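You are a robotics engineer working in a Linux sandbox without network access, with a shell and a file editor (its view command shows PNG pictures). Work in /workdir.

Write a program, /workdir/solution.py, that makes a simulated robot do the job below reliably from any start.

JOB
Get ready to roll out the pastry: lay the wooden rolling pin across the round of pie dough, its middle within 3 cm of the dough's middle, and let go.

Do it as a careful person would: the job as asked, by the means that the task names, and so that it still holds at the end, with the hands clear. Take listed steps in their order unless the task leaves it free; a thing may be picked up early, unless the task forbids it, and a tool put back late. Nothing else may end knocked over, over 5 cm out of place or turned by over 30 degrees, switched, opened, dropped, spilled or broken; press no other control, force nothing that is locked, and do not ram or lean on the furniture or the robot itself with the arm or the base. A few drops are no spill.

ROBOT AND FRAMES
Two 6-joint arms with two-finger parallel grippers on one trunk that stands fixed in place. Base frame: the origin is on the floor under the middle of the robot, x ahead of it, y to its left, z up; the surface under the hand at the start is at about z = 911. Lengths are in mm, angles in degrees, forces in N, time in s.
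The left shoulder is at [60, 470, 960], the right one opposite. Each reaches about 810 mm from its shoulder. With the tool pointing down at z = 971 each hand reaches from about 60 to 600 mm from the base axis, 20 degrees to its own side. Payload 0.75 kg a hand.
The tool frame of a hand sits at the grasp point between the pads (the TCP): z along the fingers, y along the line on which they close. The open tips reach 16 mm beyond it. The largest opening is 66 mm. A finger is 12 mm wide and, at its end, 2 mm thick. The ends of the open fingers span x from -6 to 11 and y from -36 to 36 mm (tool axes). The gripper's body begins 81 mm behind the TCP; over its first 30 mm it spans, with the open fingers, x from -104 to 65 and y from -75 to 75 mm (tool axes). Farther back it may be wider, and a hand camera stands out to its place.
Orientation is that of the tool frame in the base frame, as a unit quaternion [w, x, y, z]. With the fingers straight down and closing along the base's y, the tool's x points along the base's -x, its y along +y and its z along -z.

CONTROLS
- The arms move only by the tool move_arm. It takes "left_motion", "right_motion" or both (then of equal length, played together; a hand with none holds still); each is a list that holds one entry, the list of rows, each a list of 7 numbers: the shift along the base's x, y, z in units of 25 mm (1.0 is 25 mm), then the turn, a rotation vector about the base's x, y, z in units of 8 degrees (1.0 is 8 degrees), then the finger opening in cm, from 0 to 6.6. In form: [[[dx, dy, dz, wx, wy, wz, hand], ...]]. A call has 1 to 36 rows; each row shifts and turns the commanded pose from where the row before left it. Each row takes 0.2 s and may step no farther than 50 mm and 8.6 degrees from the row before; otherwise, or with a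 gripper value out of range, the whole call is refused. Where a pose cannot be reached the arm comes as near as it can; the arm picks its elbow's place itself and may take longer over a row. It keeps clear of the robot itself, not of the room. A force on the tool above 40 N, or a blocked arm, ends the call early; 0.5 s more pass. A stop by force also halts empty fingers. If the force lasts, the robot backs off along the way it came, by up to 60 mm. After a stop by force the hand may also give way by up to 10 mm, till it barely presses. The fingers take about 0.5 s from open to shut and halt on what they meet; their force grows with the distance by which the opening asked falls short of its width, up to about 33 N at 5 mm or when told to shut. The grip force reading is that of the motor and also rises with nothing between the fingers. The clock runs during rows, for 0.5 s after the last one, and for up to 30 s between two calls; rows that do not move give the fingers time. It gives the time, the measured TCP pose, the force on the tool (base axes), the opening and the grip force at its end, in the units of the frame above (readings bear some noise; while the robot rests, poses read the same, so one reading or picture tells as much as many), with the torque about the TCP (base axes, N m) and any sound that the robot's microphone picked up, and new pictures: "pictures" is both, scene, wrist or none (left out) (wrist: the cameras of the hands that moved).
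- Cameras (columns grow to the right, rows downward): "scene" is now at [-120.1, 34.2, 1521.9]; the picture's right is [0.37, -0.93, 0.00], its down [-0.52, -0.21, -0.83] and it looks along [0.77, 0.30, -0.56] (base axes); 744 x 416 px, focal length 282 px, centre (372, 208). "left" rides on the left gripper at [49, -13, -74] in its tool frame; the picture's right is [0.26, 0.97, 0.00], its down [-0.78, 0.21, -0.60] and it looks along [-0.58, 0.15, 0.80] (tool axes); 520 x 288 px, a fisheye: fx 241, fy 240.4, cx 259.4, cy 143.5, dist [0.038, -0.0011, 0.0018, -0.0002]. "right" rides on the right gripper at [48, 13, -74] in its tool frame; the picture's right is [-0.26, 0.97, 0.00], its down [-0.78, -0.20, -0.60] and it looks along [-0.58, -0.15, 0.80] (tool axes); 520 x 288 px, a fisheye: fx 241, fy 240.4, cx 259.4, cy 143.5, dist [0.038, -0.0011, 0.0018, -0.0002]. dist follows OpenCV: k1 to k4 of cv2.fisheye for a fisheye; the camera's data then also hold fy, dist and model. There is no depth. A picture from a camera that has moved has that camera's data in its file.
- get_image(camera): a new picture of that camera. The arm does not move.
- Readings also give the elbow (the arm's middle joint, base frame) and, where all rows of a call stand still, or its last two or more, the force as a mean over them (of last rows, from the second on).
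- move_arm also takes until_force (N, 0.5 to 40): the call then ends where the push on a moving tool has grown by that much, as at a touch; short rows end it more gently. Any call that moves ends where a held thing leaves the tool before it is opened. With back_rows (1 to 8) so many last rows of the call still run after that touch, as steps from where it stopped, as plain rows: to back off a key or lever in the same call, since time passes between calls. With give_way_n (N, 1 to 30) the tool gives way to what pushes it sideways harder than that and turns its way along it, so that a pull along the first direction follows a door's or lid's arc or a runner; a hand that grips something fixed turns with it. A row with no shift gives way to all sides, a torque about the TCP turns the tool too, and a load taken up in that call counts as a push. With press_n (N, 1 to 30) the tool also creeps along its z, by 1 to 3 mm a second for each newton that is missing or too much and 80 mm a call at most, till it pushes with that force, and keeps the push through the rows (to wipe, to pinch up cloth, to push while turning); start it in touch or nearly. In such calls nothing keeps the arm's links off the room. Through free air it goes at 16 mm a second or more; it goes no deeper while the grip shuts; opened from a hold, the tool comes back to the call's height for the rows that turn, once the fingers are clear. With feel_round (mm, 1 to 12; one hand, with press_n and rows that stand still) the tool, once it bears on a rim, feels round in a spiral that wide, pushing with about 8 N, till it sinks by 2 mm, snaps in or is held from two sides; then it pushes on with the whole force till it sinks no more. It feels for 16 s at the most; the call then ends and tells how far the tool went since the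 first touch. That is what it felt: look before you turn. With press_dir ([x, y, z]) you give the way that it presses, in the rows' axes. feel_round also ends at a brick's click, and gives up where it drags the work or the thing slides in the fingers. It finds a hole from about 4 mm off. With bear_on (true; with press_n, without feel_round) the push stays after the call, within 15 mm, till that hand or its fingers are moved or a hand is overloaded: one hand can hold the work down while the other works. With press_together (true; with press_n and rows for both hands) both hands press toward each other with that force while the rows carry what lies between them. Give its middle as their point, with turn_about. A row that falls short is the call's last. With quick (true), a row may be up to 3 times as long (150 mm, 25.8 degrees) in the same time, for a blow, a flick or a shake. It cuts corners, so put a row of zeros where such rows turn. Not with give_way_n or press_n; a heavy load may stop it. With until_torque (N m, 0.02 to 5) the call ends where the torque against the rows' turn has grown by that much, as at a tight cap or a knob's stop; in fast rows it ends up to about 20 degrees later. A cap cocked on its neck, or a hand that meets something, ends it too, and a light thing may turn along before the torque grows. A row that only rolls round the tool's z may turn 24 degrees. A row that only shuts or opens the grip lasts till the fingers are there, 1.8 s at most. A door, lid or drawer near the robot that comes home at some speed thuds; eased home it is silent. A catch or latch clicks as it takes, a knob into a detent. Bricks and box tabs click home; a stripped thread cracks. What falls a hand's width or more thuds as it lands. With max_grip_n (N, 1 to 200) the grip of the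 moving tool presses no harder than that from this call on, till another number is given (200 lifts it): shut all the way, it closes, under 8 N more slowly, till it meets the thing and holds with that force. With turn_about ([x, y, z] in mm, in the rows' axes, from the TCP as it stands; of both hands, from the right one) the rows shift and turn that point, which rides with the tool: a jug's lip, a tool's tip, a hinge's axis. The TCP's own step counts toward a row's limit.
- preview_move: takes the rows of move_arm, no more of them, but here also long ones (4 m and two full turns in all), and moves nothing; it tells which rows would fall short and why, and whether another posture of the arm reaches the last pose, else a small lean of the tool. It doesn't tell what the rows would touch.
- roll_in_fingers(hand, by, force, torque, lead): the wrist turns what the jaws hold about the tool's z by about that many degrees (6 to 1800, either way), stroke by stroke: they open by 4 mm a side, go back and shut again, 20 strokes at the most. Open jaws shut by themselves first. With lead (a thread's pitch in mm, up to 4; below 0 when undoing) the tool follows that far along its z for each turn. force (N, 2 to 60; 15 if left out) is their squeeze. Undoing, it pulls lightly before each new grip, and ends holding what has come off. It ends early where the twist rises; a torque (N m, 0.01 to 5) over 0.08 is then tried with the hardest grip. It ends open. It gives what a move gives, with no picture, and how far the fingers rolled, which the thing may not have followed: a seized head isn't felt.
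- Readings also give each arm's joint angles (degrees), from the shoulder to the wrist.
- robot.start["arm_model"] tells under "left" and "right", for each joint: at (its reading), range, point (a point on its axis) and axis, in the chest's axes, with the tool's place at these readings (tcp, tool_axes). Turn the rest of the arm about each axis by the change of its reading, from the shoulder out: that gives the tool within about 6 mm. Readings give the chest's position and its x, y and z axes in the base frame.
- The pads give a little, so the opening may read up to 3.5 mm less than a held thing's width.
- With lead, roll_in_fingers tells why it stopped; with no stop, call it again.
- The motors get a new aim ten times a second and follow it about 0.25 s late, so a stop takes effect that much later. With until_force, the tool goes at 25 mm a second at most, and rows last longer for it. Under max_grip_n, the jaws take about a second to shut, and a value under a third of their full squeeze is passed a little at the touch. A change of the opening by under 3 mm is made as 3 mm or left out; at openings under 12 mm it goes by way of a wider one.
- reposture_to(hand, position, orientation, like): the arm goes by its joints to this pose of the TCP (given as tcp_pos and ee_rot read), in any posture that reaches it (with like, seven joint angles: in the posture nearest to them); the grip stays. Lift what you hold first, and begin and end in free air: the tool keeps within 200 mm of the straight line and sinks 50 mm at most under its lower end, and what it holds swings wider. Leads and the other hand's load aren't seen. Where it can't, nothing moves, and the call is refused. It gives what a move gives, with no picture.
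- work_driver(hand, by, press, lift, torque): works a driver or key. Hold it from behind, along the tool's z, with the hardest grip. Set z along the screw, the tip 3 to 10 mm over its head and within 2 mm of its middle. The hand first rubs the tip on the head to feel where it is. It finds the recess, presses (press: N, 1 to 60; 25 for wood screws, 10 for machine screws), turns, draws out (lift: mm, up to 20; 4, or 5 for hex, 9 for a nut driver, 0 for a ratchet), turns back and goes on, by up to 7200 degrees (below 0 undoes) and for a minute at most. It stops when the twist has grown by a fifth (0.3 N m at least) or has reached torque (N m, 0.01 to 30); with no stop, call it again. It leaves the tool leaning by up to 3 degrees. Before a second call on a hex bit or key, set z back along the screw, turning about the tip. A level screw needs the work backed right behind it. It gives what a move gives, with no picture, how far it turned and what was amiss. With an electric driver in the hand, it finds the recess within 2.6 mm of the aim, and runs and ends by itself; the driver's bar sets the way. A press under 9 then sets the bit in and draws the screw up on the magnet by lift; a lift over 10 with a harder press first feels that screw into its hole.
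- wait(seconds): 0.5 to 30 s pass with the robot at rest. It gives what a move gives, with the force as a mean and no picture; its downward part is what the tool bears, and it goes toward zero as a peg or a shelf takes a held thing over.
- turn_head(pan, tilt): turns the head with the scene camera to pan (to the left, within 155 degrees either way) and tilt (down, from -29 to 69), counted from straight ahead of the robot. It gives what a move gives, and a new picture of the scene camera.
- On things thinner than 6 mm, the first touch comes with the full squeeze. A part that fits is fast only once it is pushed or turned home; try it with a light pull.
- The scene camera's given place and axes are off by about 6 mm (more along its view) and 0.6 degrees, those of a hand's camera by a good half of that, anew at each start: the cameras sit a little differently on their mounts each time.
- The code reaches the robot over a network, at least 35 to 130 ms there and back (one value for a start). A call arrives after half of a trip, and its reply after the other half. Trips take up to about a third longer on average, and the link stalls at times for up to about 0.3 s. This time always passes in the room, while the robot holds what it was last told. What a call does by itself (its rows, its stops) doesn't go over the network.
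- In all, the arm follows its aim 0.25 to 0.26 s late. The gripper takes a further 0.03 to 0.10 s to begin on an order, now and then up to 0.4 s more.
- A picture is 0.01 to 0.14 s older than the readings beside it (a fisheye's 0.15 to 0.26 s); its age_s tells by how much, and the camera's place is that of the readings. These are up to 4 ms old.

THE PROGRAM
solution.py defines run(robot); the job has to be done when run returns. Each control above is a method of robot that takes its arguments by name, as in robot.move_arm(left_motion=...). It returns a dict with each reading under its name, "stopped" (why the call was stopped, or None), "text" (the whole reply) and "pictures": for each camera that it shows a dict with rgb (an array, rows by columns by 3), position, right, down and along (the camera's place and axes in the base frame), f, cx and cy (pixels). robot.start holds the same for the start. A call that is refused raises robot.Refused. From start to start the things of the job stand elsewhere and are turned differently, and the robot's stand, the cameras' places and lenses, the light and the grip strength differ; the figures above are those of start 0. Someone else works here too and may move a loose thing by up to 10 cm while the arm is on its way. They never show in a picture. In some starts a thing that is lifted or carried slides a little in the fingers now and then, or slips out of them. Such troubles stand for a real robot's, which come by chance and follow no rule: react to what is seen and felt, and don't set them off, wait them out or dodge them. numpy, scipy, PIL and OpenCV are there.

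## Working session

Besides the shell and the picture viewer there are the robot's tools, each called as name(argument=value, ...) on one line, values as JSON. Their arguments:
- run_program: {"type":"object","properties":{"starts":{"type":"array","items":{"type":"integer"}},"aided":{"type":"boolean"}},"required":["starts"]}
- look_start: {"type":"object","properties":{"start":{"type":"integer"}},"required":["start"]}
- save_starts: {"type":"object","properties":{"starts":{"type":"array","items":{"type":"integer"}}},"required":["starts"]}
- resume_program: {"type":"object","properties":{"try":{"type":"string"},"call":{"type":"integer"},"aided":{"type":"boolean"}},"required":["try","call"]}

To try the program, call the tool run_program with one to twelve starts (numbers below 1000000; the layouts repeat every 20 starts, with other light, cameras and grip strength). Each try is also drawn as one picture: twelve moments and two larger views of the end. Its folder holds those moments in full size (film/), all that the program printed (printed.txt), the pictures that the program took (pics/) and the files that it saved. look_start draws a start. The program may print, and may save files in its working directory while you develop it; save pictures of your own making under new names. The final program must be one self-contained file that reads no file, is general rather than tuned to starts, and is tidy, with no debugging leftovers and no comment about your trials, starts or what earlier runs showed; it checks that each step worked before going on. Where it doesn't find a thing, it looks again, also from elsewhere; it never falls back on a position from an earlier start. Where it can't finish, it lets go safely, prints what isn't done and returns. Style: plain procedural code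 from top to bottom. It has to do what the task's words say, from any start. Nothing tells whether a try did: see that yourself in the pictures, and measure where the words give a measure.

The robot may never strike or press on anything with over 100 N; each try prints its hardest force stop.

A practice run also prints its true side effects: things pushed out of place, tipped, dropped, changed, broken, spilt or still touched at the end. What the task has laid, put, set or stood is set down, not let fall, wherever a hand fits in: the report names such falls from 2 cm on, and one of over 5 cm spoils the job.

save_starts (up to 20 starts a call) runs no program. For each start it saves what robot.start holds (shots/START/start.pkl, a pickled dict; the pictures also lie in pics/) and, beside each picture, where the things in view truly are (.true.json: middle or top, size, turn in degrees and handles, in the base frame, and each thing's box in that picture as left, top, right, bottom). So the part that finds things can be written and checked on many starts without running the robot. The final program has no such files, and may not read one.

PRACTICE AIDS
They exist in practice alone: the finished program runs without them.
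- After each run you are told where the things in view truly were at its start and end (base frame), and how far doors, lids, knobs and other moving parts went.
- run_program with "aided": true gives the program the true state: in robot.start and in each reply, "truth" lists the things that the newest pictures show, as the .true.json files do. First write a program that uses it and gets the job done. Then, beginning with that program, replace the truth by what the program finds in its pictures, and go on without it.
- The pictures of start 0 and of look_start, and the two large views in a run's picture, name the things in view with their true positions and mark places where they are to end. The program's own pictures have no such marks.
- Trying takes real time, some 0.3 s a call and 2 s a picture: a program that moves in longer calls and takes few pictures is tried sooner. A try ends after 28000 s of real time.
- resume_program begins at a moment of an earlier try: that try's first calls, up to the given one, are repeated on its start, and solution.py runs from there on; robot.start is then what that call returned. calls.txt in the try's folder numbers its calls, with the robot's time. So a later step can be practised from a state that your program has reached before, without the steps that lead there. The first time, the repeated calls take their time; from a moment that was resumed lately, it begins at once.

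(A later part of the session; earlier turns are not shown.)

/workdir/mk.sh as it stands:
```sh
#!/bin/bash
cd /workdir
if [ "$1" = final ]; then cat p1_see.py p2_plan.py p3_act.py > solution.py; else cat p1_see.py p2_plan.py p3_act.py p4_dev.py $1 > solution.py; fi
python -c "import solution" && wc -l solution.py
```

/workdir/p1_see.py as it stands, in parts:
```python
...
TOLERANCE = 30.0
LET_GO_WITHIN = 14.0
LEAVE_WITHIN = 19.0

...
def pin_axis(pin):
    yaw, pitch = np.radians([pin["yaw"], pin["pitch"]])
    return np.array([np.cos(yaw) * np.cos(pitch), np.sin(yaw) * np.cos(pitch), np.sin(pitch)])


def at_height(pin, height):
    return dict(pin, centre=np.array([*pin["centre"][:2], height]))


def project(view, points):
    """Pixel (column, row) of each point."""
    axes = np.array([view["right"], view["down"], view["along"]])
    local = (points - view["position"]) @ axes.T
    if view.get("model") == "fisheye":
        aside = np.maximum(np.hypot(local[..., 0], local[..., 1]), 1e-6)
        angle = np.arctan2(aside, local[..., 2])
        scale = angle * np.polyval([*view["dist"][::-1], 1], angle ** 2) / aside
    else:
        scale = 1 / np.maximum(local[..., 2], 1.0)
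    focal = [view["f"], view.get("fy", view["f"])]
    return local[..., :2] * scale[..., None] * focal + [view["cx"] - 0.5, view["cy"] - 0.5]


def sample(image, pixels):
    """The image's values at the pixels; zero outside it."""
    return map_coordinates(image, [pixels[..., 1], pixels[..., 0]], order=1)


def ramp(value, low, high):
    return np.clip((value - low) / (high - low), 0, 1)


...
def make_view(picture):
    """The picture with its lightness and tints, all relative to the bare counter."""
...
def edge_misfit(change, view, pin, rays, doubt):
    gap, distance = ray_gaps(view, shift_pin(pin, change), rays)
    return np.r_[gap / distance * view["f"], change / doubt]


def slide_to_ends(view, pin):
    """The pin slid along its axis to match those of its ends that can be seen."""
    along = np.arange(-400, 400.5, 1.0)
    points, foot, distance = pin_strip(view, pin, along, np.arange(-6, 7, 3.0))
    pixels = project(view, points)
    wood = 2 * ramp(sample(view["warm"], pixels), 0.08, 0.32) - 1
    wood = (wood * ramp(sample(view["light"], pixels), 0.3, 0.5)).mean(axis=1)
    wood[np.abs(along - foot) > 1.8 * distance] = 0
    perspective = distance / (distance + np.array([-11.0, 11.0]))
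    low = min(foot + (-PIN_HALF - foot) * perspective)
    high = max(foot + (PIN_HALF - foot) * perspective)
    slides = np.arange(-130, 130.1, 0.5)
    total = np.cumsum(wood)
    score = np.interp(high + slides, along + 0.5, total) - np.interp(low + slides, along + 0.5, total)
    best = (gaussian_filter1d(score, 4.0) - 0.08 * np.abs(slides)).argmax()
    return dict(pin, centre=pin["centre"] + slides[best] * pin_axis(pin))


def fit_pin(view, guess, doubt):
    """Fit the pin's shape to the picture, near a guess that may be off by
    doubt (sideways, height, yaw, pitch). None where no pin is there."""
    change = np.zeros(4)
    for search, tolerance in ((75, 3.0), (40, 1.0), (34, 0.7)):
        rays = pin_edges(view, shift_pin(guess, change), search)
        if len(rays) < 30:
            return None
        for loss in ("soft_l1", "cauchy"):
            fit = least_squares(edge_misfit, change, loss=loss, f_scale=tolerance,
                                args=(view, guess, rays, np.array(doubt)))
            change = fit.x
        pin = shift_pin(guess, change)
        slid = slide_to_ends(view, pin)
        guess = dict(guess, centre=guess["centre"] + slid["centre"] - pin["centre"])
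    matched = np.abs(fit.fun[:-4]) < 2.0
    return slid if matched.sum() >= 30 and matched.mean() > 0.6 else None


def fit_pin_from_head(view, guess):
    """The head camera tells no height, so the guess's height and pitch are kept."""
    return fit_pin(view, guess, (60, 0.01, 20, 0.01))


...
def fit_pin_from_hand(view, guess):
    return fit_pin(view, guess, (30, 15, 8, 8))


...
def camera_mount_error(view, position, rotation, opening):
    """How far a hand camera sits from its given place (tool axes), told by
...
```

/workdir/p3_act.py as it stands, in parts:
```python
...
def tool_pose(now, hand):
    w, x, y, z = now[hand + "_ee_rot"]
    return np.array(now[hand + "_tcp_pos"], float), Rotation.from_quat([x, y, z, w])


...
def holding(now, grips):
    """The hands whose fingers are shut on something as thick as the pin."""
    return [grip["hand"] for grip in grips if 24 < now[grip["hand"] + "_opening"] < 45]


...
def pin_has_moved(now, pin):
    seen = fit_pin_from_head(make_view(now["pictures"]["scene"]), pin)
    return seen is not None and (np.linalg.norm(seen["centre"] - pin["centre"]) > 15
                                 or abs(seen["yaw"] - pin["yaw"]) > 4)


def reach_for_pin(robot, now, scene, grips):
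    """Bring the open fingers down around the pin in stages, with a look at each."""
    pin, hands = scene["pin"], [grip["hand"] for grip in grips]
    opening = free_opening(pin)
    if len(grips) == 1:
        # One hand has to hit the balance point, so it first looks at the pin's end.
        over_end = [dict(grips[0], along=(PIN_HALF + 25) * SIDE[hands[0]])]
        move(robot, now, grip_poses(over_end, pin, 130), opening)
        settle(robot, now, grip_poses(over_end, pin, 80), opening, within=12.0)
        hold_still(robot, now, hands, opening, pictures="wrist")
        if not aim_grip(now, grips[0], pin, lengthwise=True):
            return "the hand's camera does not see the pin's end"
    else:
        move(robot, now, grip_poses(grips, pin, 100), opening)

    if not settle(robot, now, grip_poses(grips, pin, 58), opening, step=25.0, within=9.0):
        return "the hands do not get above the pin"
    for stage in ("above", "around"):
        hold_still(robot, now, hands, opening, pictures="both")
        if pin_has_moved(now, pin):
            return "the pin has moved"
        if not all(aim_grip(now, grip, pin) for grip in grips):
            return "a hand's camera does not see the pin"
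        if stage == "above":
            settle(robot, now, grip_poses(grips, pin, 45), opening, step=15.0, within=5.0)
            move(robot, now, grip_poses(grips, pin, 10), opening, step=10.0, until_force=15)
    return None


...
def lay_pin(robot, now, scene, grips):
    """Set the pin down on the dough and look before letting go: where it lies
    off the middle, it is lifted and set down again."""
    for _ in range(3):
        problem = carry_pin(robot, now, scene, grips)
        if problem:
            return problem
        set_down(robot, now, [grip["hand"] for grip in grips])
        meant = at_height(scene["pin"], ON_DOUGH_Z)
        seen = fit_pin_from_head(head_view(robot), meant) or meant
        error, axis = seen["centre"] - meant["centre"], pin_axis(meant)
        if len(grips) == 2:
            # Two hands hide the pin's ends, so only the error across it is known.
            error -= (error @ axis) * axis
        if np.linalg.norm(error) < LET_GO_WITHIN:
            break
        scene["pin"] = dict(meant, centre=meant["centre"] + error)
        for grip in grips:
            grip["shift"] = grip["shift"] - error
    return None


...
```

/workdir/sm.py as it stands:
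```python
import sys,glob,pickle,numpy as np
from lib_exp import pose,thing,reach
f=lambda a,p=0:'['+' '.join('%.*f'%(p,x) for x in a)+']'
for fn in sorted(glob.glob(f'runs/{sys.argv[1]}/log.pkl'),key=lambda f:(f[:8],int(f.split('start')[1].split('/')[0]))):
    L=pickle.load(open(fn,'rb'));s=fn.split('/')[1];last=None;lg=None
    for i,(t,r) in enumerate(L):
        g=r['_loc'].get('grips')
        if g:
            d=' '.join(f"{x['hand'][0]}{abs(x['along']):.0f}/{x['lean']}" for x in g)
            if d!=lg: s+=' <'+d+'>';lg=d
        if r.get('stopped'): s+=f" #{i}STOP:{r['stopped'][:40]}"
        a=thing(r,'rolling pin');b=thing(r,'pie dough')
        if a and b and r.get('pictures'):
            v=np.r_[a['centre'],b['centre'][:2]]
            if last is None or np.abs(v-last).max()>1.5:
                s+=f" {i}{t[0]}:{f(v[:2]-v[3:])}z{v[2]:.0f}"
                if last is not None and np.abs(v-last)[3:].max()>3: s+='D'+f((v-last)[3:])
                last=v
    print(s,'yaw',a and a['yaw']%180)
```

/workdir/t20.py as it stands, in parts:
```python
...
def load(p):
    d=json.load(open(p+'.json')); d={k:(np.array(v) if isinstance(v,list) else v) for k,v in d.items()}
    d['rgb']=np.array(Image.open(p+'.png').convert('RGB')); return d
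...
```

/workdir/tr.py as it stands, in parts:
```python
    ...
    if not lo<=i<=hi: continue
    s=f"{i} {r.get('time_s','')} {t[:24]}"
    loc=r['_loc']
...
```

```bash
cd /workdir && python - <<'E'
def sub(fn,pairs):
    s=open(fn).read()
    for a,b in pairs:
        assert s.count(a)==1,(a,s.count(a))
        s=s.replace(a,b)
    open(fn,'w').write(s)
sub('p1_see.py',[('LET_GO_WITHIN = 14.0','LET_GO_WITHIN = 16.0'),('LEAVE_WITHIN = 19.0','LEAVE_WITHIN = 20.0')])
sub('p3_act.py',[('''        error, axis = seen["centre"] - meant["centre"], pin_axis(meant)
        if len(grips) == 2:
            # Two hands hide the pin's ends, so only the error across it is known.
            error -= (error @ axis) * axis
''','''        error = seen["centre"] - meant["centre"]
'''),('''dict(meant, centre=meant["centre"] + error)''','''dict(meant, centre=seen["centre"])''')])
E
sed -i 2d x_fault2.py; head -3 x_fault2.py; ./mk.sh x_fault2.py
```

```text
MODES = {406: 'off', 419: 'off', 431: 'bal', 444: 'bal2', 333: 'off2', 425: 'off', 327: 'dropR', 295: 'pin3'}
exec(MODE_OVERRIDE) if 'MODE_OVERRIDE' in dir() else None
_real_run = _run
818 solution.py
```

run_program(starts=[60,202,51,66,68,49,53], aided=true)

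```text
start 60: the program ran to its end; ended at 71 s after 44 calls; force stops 0; side effects: none; picture: runs/020_start60/film.png
truly, at the start (base frame, mm): rolling pin middle [406.0, 145.0, 931.0], turned -90.0 degrees; pie dough middle [577.0, 127.0, 918.0]; baking unit top drawer middle [481.0, 240.0, 744.0], slid to 0.0 (shut 0.0, open 420.0); oven mode dial middle [224.0, -362.0, 817.0], turned to 0.0 degrees (shut 0.0, open 270.0); front left hob knob middle [388.0, -428.0, 924.0], turned to 0.0 degrees (shut 0.0, open 180.0); cherry pie middle [579.0, 570.0, 939.0], turned -90.0 degrees
truly, at the end (base frame, mm): rolling pin middle [569.0, 116.0, 944.0], turned -106.0 degrees; pie dough middle [577.0, 127.0, 918.0]; front left hob knob middle [388.0, -428.0, 924.0], turned to 0.0 degrees (shut 0.0, open 180.0); back left hob knob middle [388.0, -518.0, 924.0], turned to 0.0 degrees (shut 0.0, open 180.0); back right hob knob middle [388.0, -608.0, 924.0], turned to 0.0 degrees (shut 0.0, open 180.0); front right hob knob middle [388.0, -698.0, 924.0], turned to 0.0 degrees (shut 0.0, open 180.0); cherry pie middle [579.0, 570.0, 939.0], turned -90.0 degrees; oven mode dial middle [224.0, -362.0, 817.0], turned to 0.0 degrees (shut 0.0, open 270.0); white pie dish middle [579.0, 570.0, 932.0], turned -90.0 degrees; hob grate middle [624.0, -384.0, 931.0], turned -90.0 degrees; oven temperature dial middle [224.0, -702.0, 817.0], turned to 0.0 degrees (shut 0.0, open 260.0)
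truly, parts that move: baking unit top drawer slides from 0 (shut) to 420 (open) mm: 0 at the start, 0 to 0 on the way, 0 at the end; oven mode dial turns from 0 (shut) to 270 (open) degrees: 0 at the start, 0 to 0 on the way, 0 at the end; front left hob knob turns from 0 (shut) to 180 (open) degrees: 0 at the start, 0 to 0 on the way, 0 at the end; back left hob knob turns from 0 (shut) to 180 (open) degrees: 0 at the start, 0 to 0 on the way, 0 at the end; front right hob knob turns from 0 (shut) to 180 (open) degrees: 0 at the start, 0 to 0 on the way, 0 at the end; oven temperature dial turns from 0 (shut) to 260 (open) degrees: 0 at the start, 0 to 0 on the way, 0 at the end; back right hob knob turns from 0 (shut) to 180 (open) degrees: 0 at the start, 0 to 0 on the way, 0 at the end; baking unit middle drawer slides from 0 (shut) to 420 (open) mm: 0 at the start, 0 to 0 on the way, 0 at the end
MODE off
The pin lies across the dough, 7 mm from its middle.

start 202: the program ran to its end; ended at 74 s after 49 calls; force stops 0; side effects: none; picture: runs/020_start202/film.png
truly, at the start (base frame, mm): rolling pin middle [419.0, 81.0, 931.0], turned -90.0 degrees; pie dough middle [580.0, 181.0, 918.0]; cherry pie middle [485.0, 509.0, 939.0], turned -90.0 degrees; white pie dish middle [485.0, 509.0, 932.0], turned -90.0 degrees; baking unit top drawer middle [531.0, 240.0, 744.0], slid to 0.0 (shut 0.0, open 420.0); oven mode dial middle [274.0, -362.0, 817.0], turned to 0.0 degrees (shut 0.0, open 270.0)
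truly, at the end (base frame, mm): rolling pin middle [579.0, 178.0, 945.0], turned -42.0 degrees; pie dough middle [580.0, 181.0, 918.0]; back left hob knob middle [438.0, -518.0, 924.0], turned to 0.0 degrees (shut 0.0, open 180.0); front left hob knob middle [438.0, -428.0, 924.0], turned to 0.0 degrees (shut 0.0, open 180.0); cherry pie middle [485.0, 509.0, 939.0], turned -90.0 degrees; back right hob knob middle [438.0, -608.0, 924.0], turned to 0.0 degrees (shut 0.0, open 180.0); white pie dish middle [485.0, 509.0, 932.0], turned -90.0 degrees; front right hob knob middle [438.0, -698.0, 924.0], turned to 0.0 degrees (shut 0.0, open 180.0); oven mode dial middle [274.0, -362.0, 817.0], turned to 0.0 degrees (shut 0.0, open 270.0); oven temperature dial middle [274.0, -702.0, 817.0], turned to 0.0 degrees (shut 0.0, open 260.0); hob grate middle [673.0, -384.0, 931.0], turned -90.0 degrees
truly, parts that move: baking unit top drawer slides from 0 (shut) to 420 (open) mm: 0 at the start, 0 to 0 on the way, 0 at the end; oven mode dial turns from 0 (shut) to 270 (open) degrees: 0 at the start, 0 to 0 on the way, 0 at the end; back left hob knob turns from 0 (shut) to 180 (open) degrees: 0 at the start, 0 to 0 on the way, 0 at the end; front left hob knob turns from 0 (shut) to 180 (open) degrees: 0 at the start, 0 to 0 on the way, 0 at the end; back right hob knob turns from 0 (shut) to 180 (open) degrees: 0 at the start, 0 to 0 on the way, 0 at the end; front right hob knob turns from 0 (shut) to 180 (open) degrees: 0 at the start, 0 to 0 on the way, 0 at the end; oven temperature dial turns from 0 (shut) to 260 (open) degrees: 0 at the start, 0 to 0 on the way, 0 at the end
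MODE off
The pin lies across the dough, 3 mm from its middle.

start 51: the program ran to its end; ended at 57 s after 39 calls; force stops 0; side effects: none; picture: runs/020_start51/film.png
truly, at the start (base frame, mm): rolling pin middle [444.0, 116.0, 931.0], turned -90.0 degrees; pie dough middle [563.0, 249.0, 918.0]; cherry pie middle [475.0, 570.0, 939.0], turned -90.0 degrees; white pie dish middle [475.0, 570.0, 932.0], turned -90.0 degrees; flour bowl middle [720.0, 530.0, 944.0], turned -90.0 degrees; baking unit top drawer middle [481.0, 240.0, 744.0], slid to 0.0 (shut 0.0, open 420.0); oven mode dial middle [224.0, -362.0, 817.0], turned to 0.0 degrees (shut 0.0, open 270.0); front left hob knob middle [388.0, -428.0, 924.0], turned to 0.0 degrees (shut 0.0, open 180.0); egg wash ramekin middle [680.0, 675.0, 933.0], turned -90.0 degrees
truly, at the end (base frame, mm): rolling pin middle [555.0, 249.0, 945.0], turned -42.0 degrees; pie dough middle [563.0, 249.0, 918.0]; front left hob knob middle [388.0, -428.0, 924.0], turned to 0.0 degrees (shut 0.0, open 180.0); back left hob knob middle [388.0, -518.0, 924.0], turned to 0.0 degrees (shut 0.0, open 180.0); back right hob knob middle [388.0, -608.0, 924.0], turned to 0.0 degrees (shut 0.0, open 180.0); cherry pie middle [475.0, 570.0, 939.0], turned -90.0 degrees; white pie dish middle [475.0, 570.0, 932.0], turned -90.0 degrees; front right hob knob middle [388.0, -698.0, 924.0], turned to 0.0 degrees (shut 0.0, open 180.0); oven mode dial middle [224.0, -362.0, 817.0], turned to 0.0 degrees (shut 0.0, open 270.0); hob grate middle [624.0, -384.0, 931.0], turned -90.0 degrees; oven temperature dial middle [224.0, -702.0, 817.0], turned to 0.0 degrees (shut 0.0, open 260.0)
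truly, parts that move: baking unit top drawer slides from 0 (shut) to 420 (open) mm: 0 at the start, 0 to 0 on the way, 0 at the end; oven mode dial turns from 0 (shut) to 270 (open) degrees: 0 at the start, 0 to 0 on the way, 0 at the end; front left hob knob turns from 0 (shut) to 180 (open) degrees: 0 at the start, 0 to 0 on the way, 0 at the end; back left hob knob turns from 0 (shut) to 180 (open) degrees: 0 at the start, 0 to 0 on the way, 0 at the end; back right hob knob turns from 0 (shut) to 180 (open) degrees: 0 at the start, 0 to 0 on the way, 0 at the end; front right hob knob turns from 0 (shut) to 180 (open) degrees: 0 at the start, 0 to 0 on the way, 0 at the end; oven temperature dial turns from 0 (shut) to 260 (open) degrees: 0 at the start, 0 to 0 on the way, 0 at the end
MODE bal2
The pin lies across the dough, 6 mm from its middle.

start 66: the program ran to its end; ended at 75 s after 46 calls; force stops 0; side effects: none; picture: runs/020_start66/film.png
truly, at the start (base frame, mm): rolling pin middle [333.0, 53.0, 931.0], turned -90.0 degrees; pie dough middle [554.0, 19.0, 918.0]; cherry pie middle [386.0, 470.0, 939.0], turned -90.0 degrees; white pie dish middle [386.0, 470.0, 932.0], turned -90.0 degrees; baking unit top drawer middle [481.0, 140.0, 744.0], slid to 0.0 (shut 0.0, open 420.0); flour bowl middle [631.0, 430.0, 944.0], turned -90.0 degrees
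truly, at the end (base frame, mm): rolling pin middle [549.0, 23.0, 943.0], turned -90.0 degrees; pie dough middle [554.0, 19.0, 918.0]; cherry pie middle [386.0, 470.0, 939.0], turned -90.0 degrees; white pie dish middle [386.0, 470.0, 932.0], turned -90.0 degrees; front left hob knob middle [388.0, -528.0, 924.0], turned to 0.0 degrees (shut 0.0, open 180.0); back left hob knob middle [388.0, -618.0, 924.0], turned to 0.0 degrees (shut 0.0, open 180.0); back right hob knob middle [388.0, -708.0, 924.0], turned to 0.0 degrees (shut 0.0, open 180.0); oven mode dial middle [224.0, -462.0, 817.0], turned to 0.0 degrees (shut 0.0, open 270.0); egg wash ramekin middle [591.0, 575.0, 933.0], turned -90.0 degrees; hob grate middle [624.0, -484.0, 931.0], turned -90.0 degrees; flour bowl middle [631.0, 430.0, 944.0], turned -90.0 degrees; pastry strip middle [286.0, 797.0, 916.0]; pastry strip middle [333.0, 796.0, 916.0]; pastry strip middle [377.0, 800.0, 916.0]; front right hob knob middle [388.0, -798.0, 924.0], turned to 0.0 degrees (shut 0.0, open 180.0); pastry strip middle [426.0, 797.0, 916.0]
truly, parts that move: baking unit top drawer slides from 0 (shut) to 420 (open) mm: 0 at the start, 0 to 0 on the way, 0 at the end; front left hob knob turns from 0 (shut) to 180 (open) degrees: 0 at the start, 0 to 0 on the way, 0 at the end; back left hob knob turns from 0 (shut) to 180 (open) degrees: 0 at the start, 0 to 0 on the way, 0 at the end; back right hob knob turns from 0 (shut) to 180 (open) degrees: 0 at the start, 0 to 0 on the way, 0 at the end; oven mode dial turns from 0 (shut) to 270 (open) degrees: 0 at the start, 0 to 0 on the way, 0 at the end; front right hob knob turns from 0 (shut) to 180 (open) degrees: 0 at the start, 0 to 0 on the way, 0 at the end
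MODE off2
The pin lies across the dough, 6 mm from its middle.

start 68: the program ran to its end; ended at 74 s after 47 calls; force stops 0; side effects: none; picture: runs/020_start68/film.png
truly, at the start (base frame, mm): rolling pin middle [425.0, 84.0, 931.0], turned -90.0 degrees; pie dough middle [587.0, 179.0, 918.0]; cherry pie middle [486.0, 570.0, 939.0], turned -90.0 degrees; white pie dish middle [486.0, 570.0, 932.0], turned -90.0 degrees; baking unit top drawer middle [481.0, 240.0, 744.0], slid to 0.0 (shut 0.0, open 420.0); oven mode dial middle [224.0, -362.0, 817.0], turned to 0.0 degrees (shut 0.0, open 270.0); front left hob knob middle [388.0, -428.0, 924.0], turned to 0.0 degrees (shut 0.0, open 180.0)
truly, at the end (base frame, mm): rolling pin middle [586.0, 175.0, 942.0], turned -107.0 degrees; pie dough middle [586.0, 179.0, 918.0]; front left hob knob middle [388.0, -428.0, 924.0], turned to 0.0 degrees (shut 0.0, open 180.0); back left hob knob middle [388.0, -518.0, 924.0], turned to 0.0 degrees (shut 0.0, open 180.0); back right hob knob middle [388.0, -608.0, 924.0], turned to 0.0 degrees (shut 0.0, open 180.0); cherry pie middle [486.0, 570.0, 939.0], turned -90.0 degrees; white pie dish middle [486.0, 570.0, 932.0], turned -90.0 degrees; front right hob knob middle [388.0, -698.0, 924.0], turned to 0.0 degrees (shut 0.0, open 180.0); oven mode dial middle [224.0, -362.0, 817.0], turned to 0.0 degrees (shut 0.0, open 270.0); hob grate middle [623.0, -384.0, 931.0], turned -90.0 degrees; oven temperature dial middle [224.0, -702.0, 817.0], turned to 0.0 degrees (shut 0.0, open 260.0)
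truly, parts that move: baking unit top drawer slides from 0 (shut) to 420 (open) mm: 0 at the start, 0 to 0 on the way, 0 at the end; oven mode dial turns from 0 (shut) to 270 (open) degrees: 0 at the start, 0 to 0 on the way, 0 at the end; front left hob knob turns from 0 (shut) to 180 (open) degrees: 0 at the start, 0 to 0 on the way, 0 at the end; back left hob knob turns from 0 (shut) to 180 (open) degrees: 0 at the start, 0 to 0 on the way, 0 at the end; back right hob knob turns from 0 (shut) to 180 (open) degrees: 0 at the start, 0 to 0 on the way, 0 at the end; front right hob knob turns from 0 (shut) to 180 (open) degrees: 0 at the start, 0 to 0 on the way, 0 at the end; oven temperature dial turns from 0 (shut) to 260 (open) degrees: 0 at the start, 0 to 0 on the way, 0 at the end; baking unit middle drawer slides from 0 (shut) to 420 (open) mm: 0 at the start, 0 to 0 on the way, 0 at the end
MODE off
The pin lies across the dough, 2 mm from its middle.

start 49: the program ran to its end; ended at 190 s after 117 calls; force stops 0; side effects: none; picture: runs/020_start49/film.png
truly, at the start (base frame, mm): rolling pin middle [327.0, 148.0, 931.0], turned -90.0 degrees; pie dough middle [563.0, 89.0, 918.0]; back left hob knob middle [388.0, -468.0, 924.0], turned to 0.0 degrees (shut 0.0, open 180.0); back right hob knob middle [388.0, -558.0, 924.0], turned to 0.0 degrees (shut 0.0, open 180.0); front left hob knob middle [388.0, -378.0, 924.0], turned to 0.0 degrees (shut 0.0, open 180.0); front right hob knob middle [388.0, -648.0, 924.0], turned to 0.0 degrees (shut 0.0, open 180.0); baking unit top drawer middle [481.0, 290.0, 744.0], slid to 0.0 (shut 0.0, open 420.0); cherry pie middle [377.0, 620.0, 939.0], turned -90.0 degrees;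 oven mode dial middle [224.0, -312.0, 817.0], turned to 0.0 degrees (shut 0.0, open 270.0); white pie dish middle [377.0, 620.0, 932.0], turned -90.0 degrees; oven temperature dial middle [224.0, -652.0, 817.0], turned to 0.0 degrees (shut 0.0, open 260.0); hob grate middle [624.0, -334.0, 931.0], turned -90.0 degrees; flour bowl middle [622.0, 580.0, 944.0], turned -90.0 degrees; hob grate middle [624.0, -692.0, 931.0], turned -90.0 degrees; pastry ruler middle [731.0, 410.0, 911.0], turned 165.0 degrees
truly, at the end (base frame, mm): rolling pin middle [561.0, 92.0, 943.0], turned -131.0 degrees; pie dough middle [563.0, 88.0, 918.0]; back left hob knob middle [388.0, -468.0, 924.0], turned to 0.0 degrees (shut 0.0, open 180.0); back right hob knob middle [388.0, -558.0, 924.0], turned to 0.0 degrees (shut 0.0, open 180.0); front left hob knob middle [388.0, -378.0, 924.0], turned to 0.0 degrees (shut 0.0, open 180.0); cherry pie middle [377.0, 620.0, 939.0], turned -90.0 degrees; white pie dish middle [377.0, 620.0, 932.0], turned -90.0 degrees; front right hob knob middle [388.0, -648.0, 924.0], turned to 0.0 degrees (shut 0.0, open 180.0); oven mode dial middle [224.0, -312.0, 817.0], turned to 0.0 degrees (shut 0.0, open 270.0); oven temperature dial middle [224.0, -652.0, 817.0], turned to 0.0 degrees (shut 0.0, open 260.0); flour bowl middle [622.0, 580.0, 944.0], turned -90.0 degrees; hob grate middle [624.0, -334.0, 931.0], turned -90.0 degrees; hob grate middle [624.0, -692.0, 931.0], turned -90.0 degrees
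truly, parts that move: back left hob knob turns from 0 (shut) to 180 (open) degrees: 0 at the start, 0 to 0 on the way, 0 at the end; back right hob knob turns from 0 (shut) to 180 (open) degrees: 0 at the start, 0 to 0 on the way, 0 at the end; front left hob knob turns from 0 (shut) to 180 (open) degrees: 0 at the start, 0 to 0 on the way, 0 at the end; front right hob knob turns from 0 (shut) to 180 (open) degrees: 0 at the start, 0 to 0 on the way, 0 at the end; baking unit top drawer slides from 0 (shut) to 420 (open) mm: 0 at the start, 0 to 0 on the way, 0 at the end; oven mode dial turns from 0 (shut) to 270 (open) degrees: 0 at the start, 0 to 0 on the way, 0 at the end; oven temperature dial turns from 0 (shut) to 260 (open) degrees: 0 at the start, 0 to 0 on the way, 0 at the end; baking unit middle drawer slides from 0 (shut) to 420 (open) mm: 0 at the start, 0 to 0 on the way, 0 at the end
MODE dropR
Starting over: the pin slipped or was held up on its way
Starting over: the pin slipped or was held up on its way
The pin lies across the dough, 3 mm from its middle.

start 53: the program ran to its end; ended at 71 s after 46 calls; force stops 0; side effects: none; picture: runs/020_start53/film.png
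truly, at the start (base frame, mm): rolling pin middle [295.0, 122.0, 931.0], turned -90.0 degrees; pie dough middle [434.0, 25.0, 918.0]; cherry pie middle [373.0, 520.0, 939.0], turned -90.0 degrees; baking unit top drawer middle [481.0, 190.0, 744.0], slid to 0.0 (shut 0.0, open 420.0); white pie dish middle [373.0, 520.0, 932.0], turned -90.0 degrees
truly, at the end (base frame, mm): rolling pin middle [438.0, 22.0, 945.0], turned -114.0 degrees; pie dough middle [434.0, 25.0, 918.0]; cherry pie middle [373.0, 520.0, 939.0], turned -90.0 degrees; front left hob knob middle [388.0, -478.0, 924.0], turned to 0.0 degrees (shut 0.0, open 180.0); white pie dish middle [373.0, 520.0, 932.0], turned -90.0 degrees; back left hob knob middle [388.0, -568.0, 924.0], turned to 0.0 degrees (shut 0.0, open 180.0); back right hob knob middle [388.0, -658.0, 924.0], turned to 0.0 degrees (shut 0.0, open 180.0); oven mode dial middle [224.0, -412.0, 817.0], turned to 0.0 degrees (shut 0.0, open 270.0); front right hob knob middle [388.0, -748.0, 924.0], turned to 0.0 degrees (shut 0.0, open 180.0); flour bowl middle [618.0, 480.0, 944.0], turned -90.0 degrees; hob grate middle [623.0, -434.0, 931.0], turned -90.0 degrees; egg wash ramekin middle [578.0, 625.0, 933.0], turned -90.0 degrees
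truly, parts that move: baking unit top drawer slides from 0 (shut) to 420 (open) mm: 0 at the start, 0 to 0 on the way, 0 at the end; front left hob knob turns from 0 (shut) to 180 (open) degrees: 0 at the start, 0 to 0 on the way, 0 at the end; back left hob knob turns from 0 (shut) to 180 (open) degrees: 0 at the start, 0 to 0 on the way, 0 at the end; back right hob knob turns from 0 (shut) to 180 (open) degrees: 0 at the start, 0 to 0 on the way, 0 at the end; oven mode dial turns from 0 (shut) to 270 (open) degrees: 0 at the start, 0 to 0 on the way, 0 at the end; front right hob knob turns from 0 (shut) to 180 (open) degrees: 0 at the start, 0 to 0 on the way, 0 at the end; oven temperature dial turns from 0 (shut) to 260 (open) degrees: 0 at the start, 0 to 0 on the way, 0 at the end
MODE pin3
Starting over: the pin has moved
The pin lies across the dough, 9 mm from its middle.
```

```bash
cd /workdir && ./mk.sh final; python sm.py '020*' | cut -c1-500
```

```text
753 solution.py
020_start49 0s:[-236 59]z931 <l135/0 r195/20> 16r:[-234 58]z973 20r:[-150 45]z966 28r:[-146 45]z931 51r:[-145 44]z970 58r:[6 -1]z973 62r:[10 1]z945 75r:[-23 85]z931 <l0/0> 100r:[-22 88]z968 106r:[-2 3]z968 109r:[-2 3]z942 yaw 49.0
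020_start51 0s:[-119 -133]z931 <l0/20> 20r:[-118 -132]z973 28r:[-8 -1]z973 31r:[-8 -1]z946 yaw 138.0
020_start53 0s:[-139 97]z931 <l195/0 r195/0> <l195/0 r165/0> 27r:[-138 97]z971 34r:[1 -4]z969 38r:[4 -3]z945 yaw 66.0
020_start60 0s:[-171 18]z931 <l135/0 r195/28> 15r:[-169 18]z975 22r:[-24 21]z965 26r:[-19 22]z945 32r:[-10 -10]z966 36r:[-8 -11]z943 yaw 74.0
020_start66 0s:[-221 34]z931 <l195/0 r195/10> 15r:[-220 34]z972 21r:[-1 -67]z969 25r:[3 -68]z942 34r:[-6 6]z971 38r:[-5 4]z942 yaw 90.0
020_start68 0s:[-162 -95]z931 <l135/0 r165/28> 15r:[-160 -94]z971 23r:[-24 28]z972 27r:[-20 28]z944 34r:[-1 -5]z972 38r:[0 -4]z941 yaw 73.0
020_start202 0s:[-161 -100]z931 <l0/28> 19r:[-161 -103]z975 27r:[-9 34]z970 31r:[-8 34]z946 37r:[-4 -1]z970 41r:[-1 -2]z946 yaw 138.0
```

```bash
cd /workdir && sed -i 's/{t\[:24\]}/{t.replace("run\/","")[:30]}/' tr.py && python tr.py 020_start49 49 78 | cut -c1-230; cat > t24.py <<'E'
import sys,glob,pickle,numpy as np,cv2
from PIL import Image
import solution as S
L=pickle.load(open(f'runs/{sys.argv[1]}/log.pkl','rb'))
ims=[]
for i,(t,r) in enumerate(L):
    if int(sys.argv[2])<=i<=int(sys.argv[3]):
        sc=r['_loc'].get('scene')
        if sc: print(i,t[-25:],sc['pin']['centre'].round(),round(float(sc['pin']['yaw'])),sc['pin'].get('roll'),sc['dough']['centre'])
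        if 'scene' in (r.get('pictures') or {}):
            ims.append(cv2.resize(r['pictures']['scene']['rgb'][110:250,250:470],None,fx=3,fy=3,interpolation=cv2.INTER_CUBIC))
while len(ims)%2: ims.append(ims[0]*0)
Image.fromarray(np.vstack([np.hstack(ims[i:i+2]) for i in range(0,len(ims),2)])).save('v49.png')
E
python t24.py 020_start49 58 75
```

```text
   GRIPS l s135 l0 sh[1 -0 4] tu[-0 -1 1] r s-195 l20 sh[-3 1 5] tu[1 -4 3]
49 86.0 lift_pin/carry_to/carry_to/mov |l [446 253 961] e[0 -0 -17] F[-0 -0 -11] o39 |r [366 -63 958] e[-1 1 -22] F[1 2 -11] o35
50 87.0 lift_pin/carry_to/carry_to/mov |l [447 253 978] e[1 1 -1] F[1 1 -11] o39 |r [369 -64 978] e[1 -0 -2] F[-1 0 -11] o35
51  lay_pin/carry_pin/head_view PIN[418 133 970] y77 t9 D[563 89]
52 88.3 lay_pin/carry_pin/carry_to/car |l [447 253 979] e[1 0 1] F[12 -6 -5] o39 |r [369 -64 980] e[1 -0 0] F[0 0 -13] o35
53 89.9 lay_pin/carry_pin/carry_to/car |l [490 254 987] e[-4 1 9] F[-9 5 -6] o39 |r [382 -55 988] e[-1 -1 8] F[0 -0 -6] o35
54 91.2 lay_pin/carry_pin/carry_to/car |l [543 242 984] e[0 -0 6] F[-14 6 -4] o39 |r [396 -52 993] e[-4 -0 13] F[-11 -14 -4] o35
55 92.0 lay_pin/carry_pin/carry_to/car |l [544 242 978] e[2 -0 0] F[-15 8 -7] o39 |r [399 -52 982] e[-0 1 2] F[-12 -15 -6] o35
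56 93.4 lay_pin/carry_pin/carry_to/car |l [590 222 977] e[-0 2 -1] F[-15 8 -3] o39 |r [418 -59 976] e[1 -0 -3] F[-13 -19 -6] o35
57 95.0 lay_pin/carry_pin/carry_to/car |l [638 188 975] e[1 1 -3] F[-16 7 -2] o39 |r [435 -73 978] e[0 0 -1] F[-11 -20 -5] o35
58  lay_pin/carry_pin/head_view PIN[569 88 973] y53 t50 D[563 89]
59 99.0 lay_pin/set_down/hold_still |l [642 189 963] F[5 1 3] o39 |r [437 -72 955] F[-1 2 5] o35
60 102.6 lay_pin/set_down/hold_still |l [641 189 953] F[7 0 5] o39 |r [438 -73 939] F[-1 -0 5] o35
61 106.1 lay_pin/set_down/hold_still |l [641 190 953] F[4 1 5] o39 |r [438 -73 939] F[-1 -0 7] o35
62  lay_pin/head_view PIN[573 89 945] y54 t51 D[563 88]
   GRIPS l s135 l0 sh[65 109 4] tu[-0 -1 1] r s-195 l20 sh[61 110 5] tu[1 -4 3]
63  lay_pin/carry_pin/head_view PIN[573 89 945] y54 t51 D[563 88]
64 107.9 lay_pin/carry_pin/carry_to/car |l [636 188 958] e[-2 -0 -20] F[-14 7 -8] o39 |r [435 -76 948] e[1 -2 -31] F[0 -2 -11] o34
65 109.1 lay_pin/carry_pin/carry_to/car |l [640 187 969] e[2 -1 -8] F[-4 4 -9] o39 |r [434 -72 976] e[-0 2 -3] F[-1 -4 -12] o34
66 111.3 lay_pin/carry_pin/carry_to/car |l [633 227 974] e[1 -4 -3] F[26 -9 -3] o39 |r [374 21 1001] e[-5 4 22] F[-11 -28 -8] o34
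67 112.5 lay_pin/carry_pin/carry_to/car |l [632 230 978] e[-0 -1 0] F[28 -6 -4] o39 |r [376 19 986] e[-2 2 7] F[-4 -3 2] o34
68 113.9 lay_pin/carry_pin/carry_to/car |l [630 250 977] e[-4 -15 -0] F[16 -6 -4] o39 |r [376 43 973] e[12 -29 -6] F[-5 -18 -4] o34
69 114.8 lay_pin/carry_pin/carry_to/car |l [629 250 978] e[-2 -13 1] F[24 -9 -2] o39 |r [375 45 971] e[10 -28 -8] F[1 3 -1] o34
70 115.6 lay_pin/carry_pin/carry_to/car |l [629 250 977] e[-3 -13 -0] F[22 -12 -3] o39 |r [375 44 967] e[9 -28 -12] F[2 3 -4] o34
71 116.3 lay_pin/carry_pin/carry_to/car |l [628 252 977] e[-4 -11 0] F[20 -12 -3] o39 |r [375 45 963] e[10 -28 -16] F[2 3 -6] o34
72 119.9 set_down/hold_still |l [628 257 954] F[14 -7 0] o39 |r [375 42 933] F[9 28 4] o33
73 123.5 set_down/hold_still |l [628 257 944] F[5 -7 5] o39 |r [375 42 932] F[10 32 6] o33
74 127.1 set_down/hold_still |l [628 257 944] F[1 -6 5] o39 |r [375 42 932] F[10 31 7] o33
75 128.5 let_go/hold_still |l [632 266 944] F[4 0 4] o52 |r [376 40 939] F[-8 -29 -2] o52 PIN[540 173 931] y41 t44 D[563 88]
76 129.4 let_go/move |l [630 267 945] e[-2 1 -13] F[-8 1 -5] o52 |r [374 43 952] e[-2 2 -1] F[-4 -16 -1] o52
77 130.2 let_go/move |l [629 274 950] e[3 -0 -7] F[22 -5 -1] o52 |r [368 43 943] e[2 -1 -8] F[3 9 1] o52
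78 131.3 let_go/move |l [621 282 973] e[1 -1 2] F[20 -5 -3] o52 |r [355 49 974] e[0 1 10] F[-4 -18 -2] o52
58 y_pin/carry_pin/head_view [558.  80. 971.] 53 -40.0 [557.5  80.  921.5]
59 y_pin/set_down/hold_still [558.  80. 971.] 53 -40.0 [557.5  80.  921.5]
60 y_pin/set_down/hold_still [558.  80. 971.] 53 -40.0 [557.5  80.  921.5]
61 y_pin/set_down/hold_still [558.  80. 971.] 53 -40.0 [557.5  80.  921.5]
62 run/lay_pin/head_view [558.  80. 971.] 53 -40.0 [557.5  80.  921.5]
63 y_pin/carry_pin/head_view [494. -30. 944.] 53 -40.0 [557.5  80.  921.5]
64 in/carry_to/carry_to/move [494. -30. 944.] 53 -40.0 [557.5  80.  921.5]
65 in/carry_to/carry_to/move [494. -30. 944.] 53 -40.0 [557.5  80.  921.5]
66 in/carry_to/carry_to/move [494. -30. 971.] 53 -40.0 [557.5  80.  921.5]
67 in/carry_to/carry_to/move [494. -30. 971.] 53 -40.0 [557.5  80.  921.5]
68 in/carry_to/carry_to/move [467.  33. 971.] 41 -40.0 [557.5  80.  921.5]
69 in/carry_to/carry_to/move [467.  33. 971.] 41 -40.0 [557.5  80.  921.5]
70 in/carry_to/carry_to/move [467.  33. 971.] 41 -40.0 [557.5  80.  921.5]
71 in/carry_to/carry_to/move [467.  33. 971.] 41 -40.0 [557.5  80.  921.5]
72 run/set_down/hold_still [467.  33. 971.] 41 -40.0 [557.5  80.  921.5]
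73 run/set_down/hold_still [467.  33. 971.] 41 -40.0 [557.5  80.  921.5]
74 run/set_down/hold_still [467.  33. 971.] 41 -40.0 [557.5  80.  921.5]
75 run/let_go/hold_still [467.  33. 971.] 41 -40.0 [557.5  80.  921.5]
```

View /workdir/v49.png

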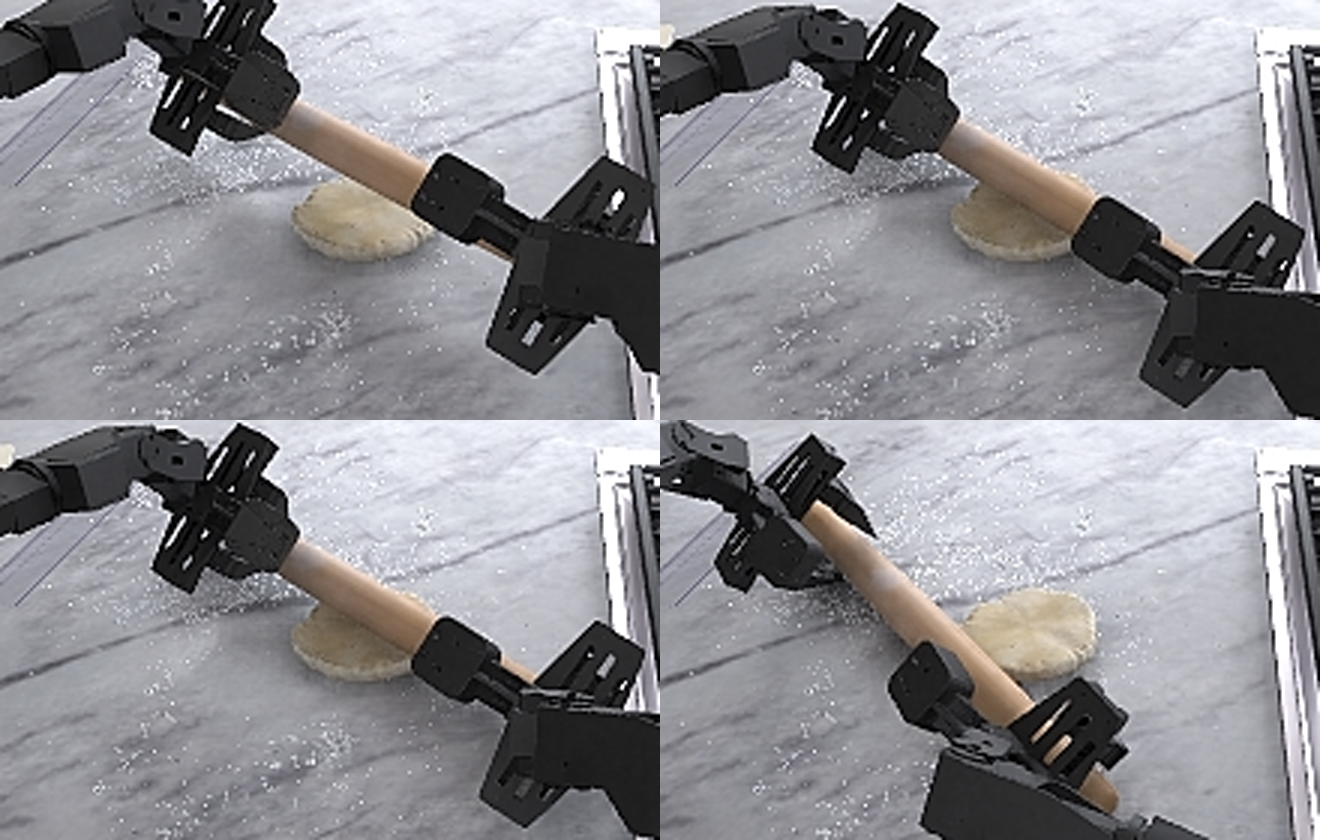

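```bash
cd /workdir && cat > edit.py <<'E'
def sub(fn,pairs):
    s=open(fn).read()
    for a,b in pairs:
        assert s.count(a)==1,(a,s.count(a))
        s=s.replace(a,b)
    open(fn,'w').write(s)
E
python - <<'E'
from edit import sub
sub('p3_act.py',[('''        error = seen["centre"] - meant["centre"]
''','''        error, axis = seen["centre"] - meant["centre"], pin_axis(meant)
        if len(grips) == 2:
            # Two hands hide the pin's ends, so only the error across it is known.
            error -= (error @ axis) * axis
'''),('''dict(meant, centre=seen["centre"])''','''dict(meant, centre=meant["centre"] + error)''')])
sub('p1_see.py',[('LET_GO_WITHIN = 16.0','LET_GO_WITHIN = 15.0')])
E
./mk.sh final
cat > t25.py <<'E'
import sys,glob,pickle,numpy as np,types
from multiprocessing import Pool
from lib_exp import thing
src=open('solution.py').read()
old='''    wood = (wood * ramp(sample(view["light"], pixels), 0.3, 0.5)).mean(axis=1)'''
new='''    dark = np.where(wood > 0, 0.3, 0.42)
    wood = (wood * ramp(sample(view["light"], pixels), dark, dark + 0.15)).mean(axis=1)'''
M=[]
for s in (src,src.replace(old,new)):
    m=types.ModuleType('m');exec(s,m.__dict__);M.append(m)
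def one(fn):
    L=pickle.load(open(fn,'rb'));out=[]
    for i,(t,r) in enumerate(L):
        P=r.get('pictures') or {}
        if 'reach_for_pin' in t and 'scene' in P: kind='reach';pin=r['_loc']['scene']['pin']
        elif t.endswith('lay_pin/head_view') or ('let_go' in t and 'scene' in P and fn[5:8] in('015','018')): kind='lay%d'%len(r['_loc']['grips']);pin=M[0].at_height(r['_loc']['scene']['pin'],944)
        elif 'reach_for_pin' in t and P:
            g=r['_loc']['grips'][0];pin=r['_loc']['scene']['pin'];v=M[0].make_view(P[g['hand']])
            e=[m.fit_pin_from_hand(v,pin) for m in M]
            out.append(('wrist',fn[5:18],i,[round((s['centre']-pin['centre'])@M[0].pin_axis(pin)) if s else 0 for s in e]));continue
        else: continue
        v=M[0].make_view(P['scene'])
        e=[m.fit_pin_from_head(v,pin) for m in M]
        out.append((kind,fn[5:18],i,[round((s['centre']-pin['centre'])@M[0].pin_axis(pin)) if s else 0 for s in e]))
    return out
R=sum(Pool().map(one,sorted(glob.glob('runs/01[45689]_*/log.pkl')+glob.glob('runs/02*/log.pkl'))),[])
for k in('reach','lay1','lay2','wrist'):
    X=[r for r in R if r[0]==k];A=np.abs([r[3] for r in X])
    print(k,len(X),np.percentile(A,[50,90,98],axis=0).T.tolist())
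    for r in X:
        if max(map(abs,r[3]))>9 or abs(r[3][0]-r[3][1])>3: print('   ',r[1:])
E
python t25.py
```

```text
756 solution.py
reach 110 [[0.0, 2.0, 9.099999999999966], [0.0, 3.0, 10.639999999999986]]
    ('016_start63/l', 5, [70, 70])
    ('016_start65/l', 55, [0, 9])
    ('016_start65/l', 60, [0, 9])
    ('018_start214/', 9, [10, 11])
    ('020_start53/l', 5, [-39, -39])
lay1 13 [[4.0, 8.600000000000001, 22.679999999999996], [4.0, 8.600000000000001, 23.439999999999998]]
    ('020_start202/', 31, [27, 28])
lay2 30 [[3.0, 27.60000000000001, 95.2599999999999], [2.0, 26.1, 50.63999999999992]]
    ('018_start219/', 31, [-14, -14])
    ('019_start66/l', 26, [33, 33])
    ('019_start66/l', 36, [27, 27])
    ('019_start66/l', 67, [21, 1])
    ('019_start68/l', 26, [22, 23])
    ('019_start68/l', 35, [25, 23])
    ('020_start49/l', 62, [-126, 0])
    ('020_start60/l', 26, [26, 26])
    ('020_start66/l', 25, [-73, -75])
    ('020_start68/l', 27, [25, 26])
wrist 18 [[5.0, 15.900000000000002, 29.220000000000002], [4.0, 15.900000000000002, 27.900000000000002]]
    ('016_start68/l', 39, [10, 11])
    ('018_start222/', 5, [15, 15])
    ('018_start231/', 5, [18, 18])
    ('019_start202/', 35, [-35, -33])
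```

```bash
cd /workdir && python - <<'E'
from edit import sub
sub('p1_see.py',[('''    wood = (wood * ramp(sample(view["light"], pixels), 0.3, 0.5)).mean(axis=1)''',
'''    # What is as dark as the arms counts neither for nor against the pin.
    dark = np.where(wood > 0, 0.3, 0.42)
    wood = (wood * ramp(sample(view["light"], pixels), dark, dark + 0.15)).mean(axis=1)''')])
sub('p3_act.py',[('''pin["centre"]) > 15''','''pin["centre"]) > 20''')])
E
./mk.sh final
cat > t26.py <<'E'
import sys,glob,pickle,numpy as np,types,copy
from multiprocessing import Pool
src=open('solution.py').read()
M=[]
for n in (1,10,40):
    s=src.replace('view["f"], change / doubt]','view["f"], np.tile(change / doubt, %d)]'%n).replace('fit.fun[:-4]','fit.fun[:len(rays)]')
    m=types.ModuleType('m');exec(s,m.__dict__);M.append(m)
S=M[0]
def one(fn):
    L=pickle.load(open(fn,'rb'));out=[]
    for i,(t,r) in enumerate(L):
        P=r.get('pictures') or {}
        if 'reach_for_pin' not in t or not P: continue
        for g in r['_loc']['grips']:
            h=g['hand'];pin=r['_loc']['scene']['pin'];v=S.make_view(P[h]);p,R=S.tool_pose(r,h)
            v['position']=v['position']+R.apply(S.camera_mount_error(v,p,R,r[h+'_opening']))
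            res=[]
            for m in M:
                s=m.fit_pin_from_hand(v,pin)
                if not s: res.append([99]*4);continue
                pad,ax=p+R.apply(S.PAD),S.pin_axis(pin);sk=S.Rotation.from_rotvec(np.cross(ax,S.pin_axis(s)))
                c=pad+sk.inv().apply(s['centre']-pad)-pin['centre']
                res.append([round(x) for x in (c@ax if 'scene' not in P else 0,np.cross(ax,c)[2],c[2],s['pitch'])])
            out.append((fn[5:17],i,h[0],res))
    return out
R=sum(Pool().map(one,sorted(glob.glob('runs/01[5689]_*/log.pkl')+glob.glob('runs/02*/log.pkl'))),[])
A=np.array([r[3] for r in R]);print(len(A),(A==99).sum(0)[:,0]);ok=(A!=99).all((1,2));print(A[ok].mean(0).round(1),A[ok].std(0).round(1))
for r in R:
    a=np.array(r[3])
    if np.abs(a-a[0]).max()>4 or abs(a[0,3])>7: print(*r)
E
python t26.py
```

```text
758 solution.py
202 [0 0 0]
[[ 0.1 -1.3  4.  -0.2]
 [ 0.1 -1.3  3.9 -0.2]
 [ 0.2 -1.3  4.  -0.2]] [[2.9 8.6 5.8 3.3]
 [2.9 8.6 5.7 3. ]
 [2.2 8.5 5.2 2.9]]
016_start63/ 5 l [[0, 12, 14, 10], [0, 12, 13, 10], [0, 12, 14, 10]]
018_start202 39 l [[-10, 16, 12, 8], [-10, 16, 13, 7], [-8, 16, 12, 7]]
018_start202 42 l [[0, 14, 17, 14], [0, 16, 3, 1], [0, 16, 2, 0]]
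018_start202 45 l [[0, 15, 14, 15], [0, 15, 13, 14], [0, 16, -1, 10]]
019_start202 35 l [[-26, 11, -26, -1], [-25, 11, -26, -1], [-2, 7, 10, 3]]
```

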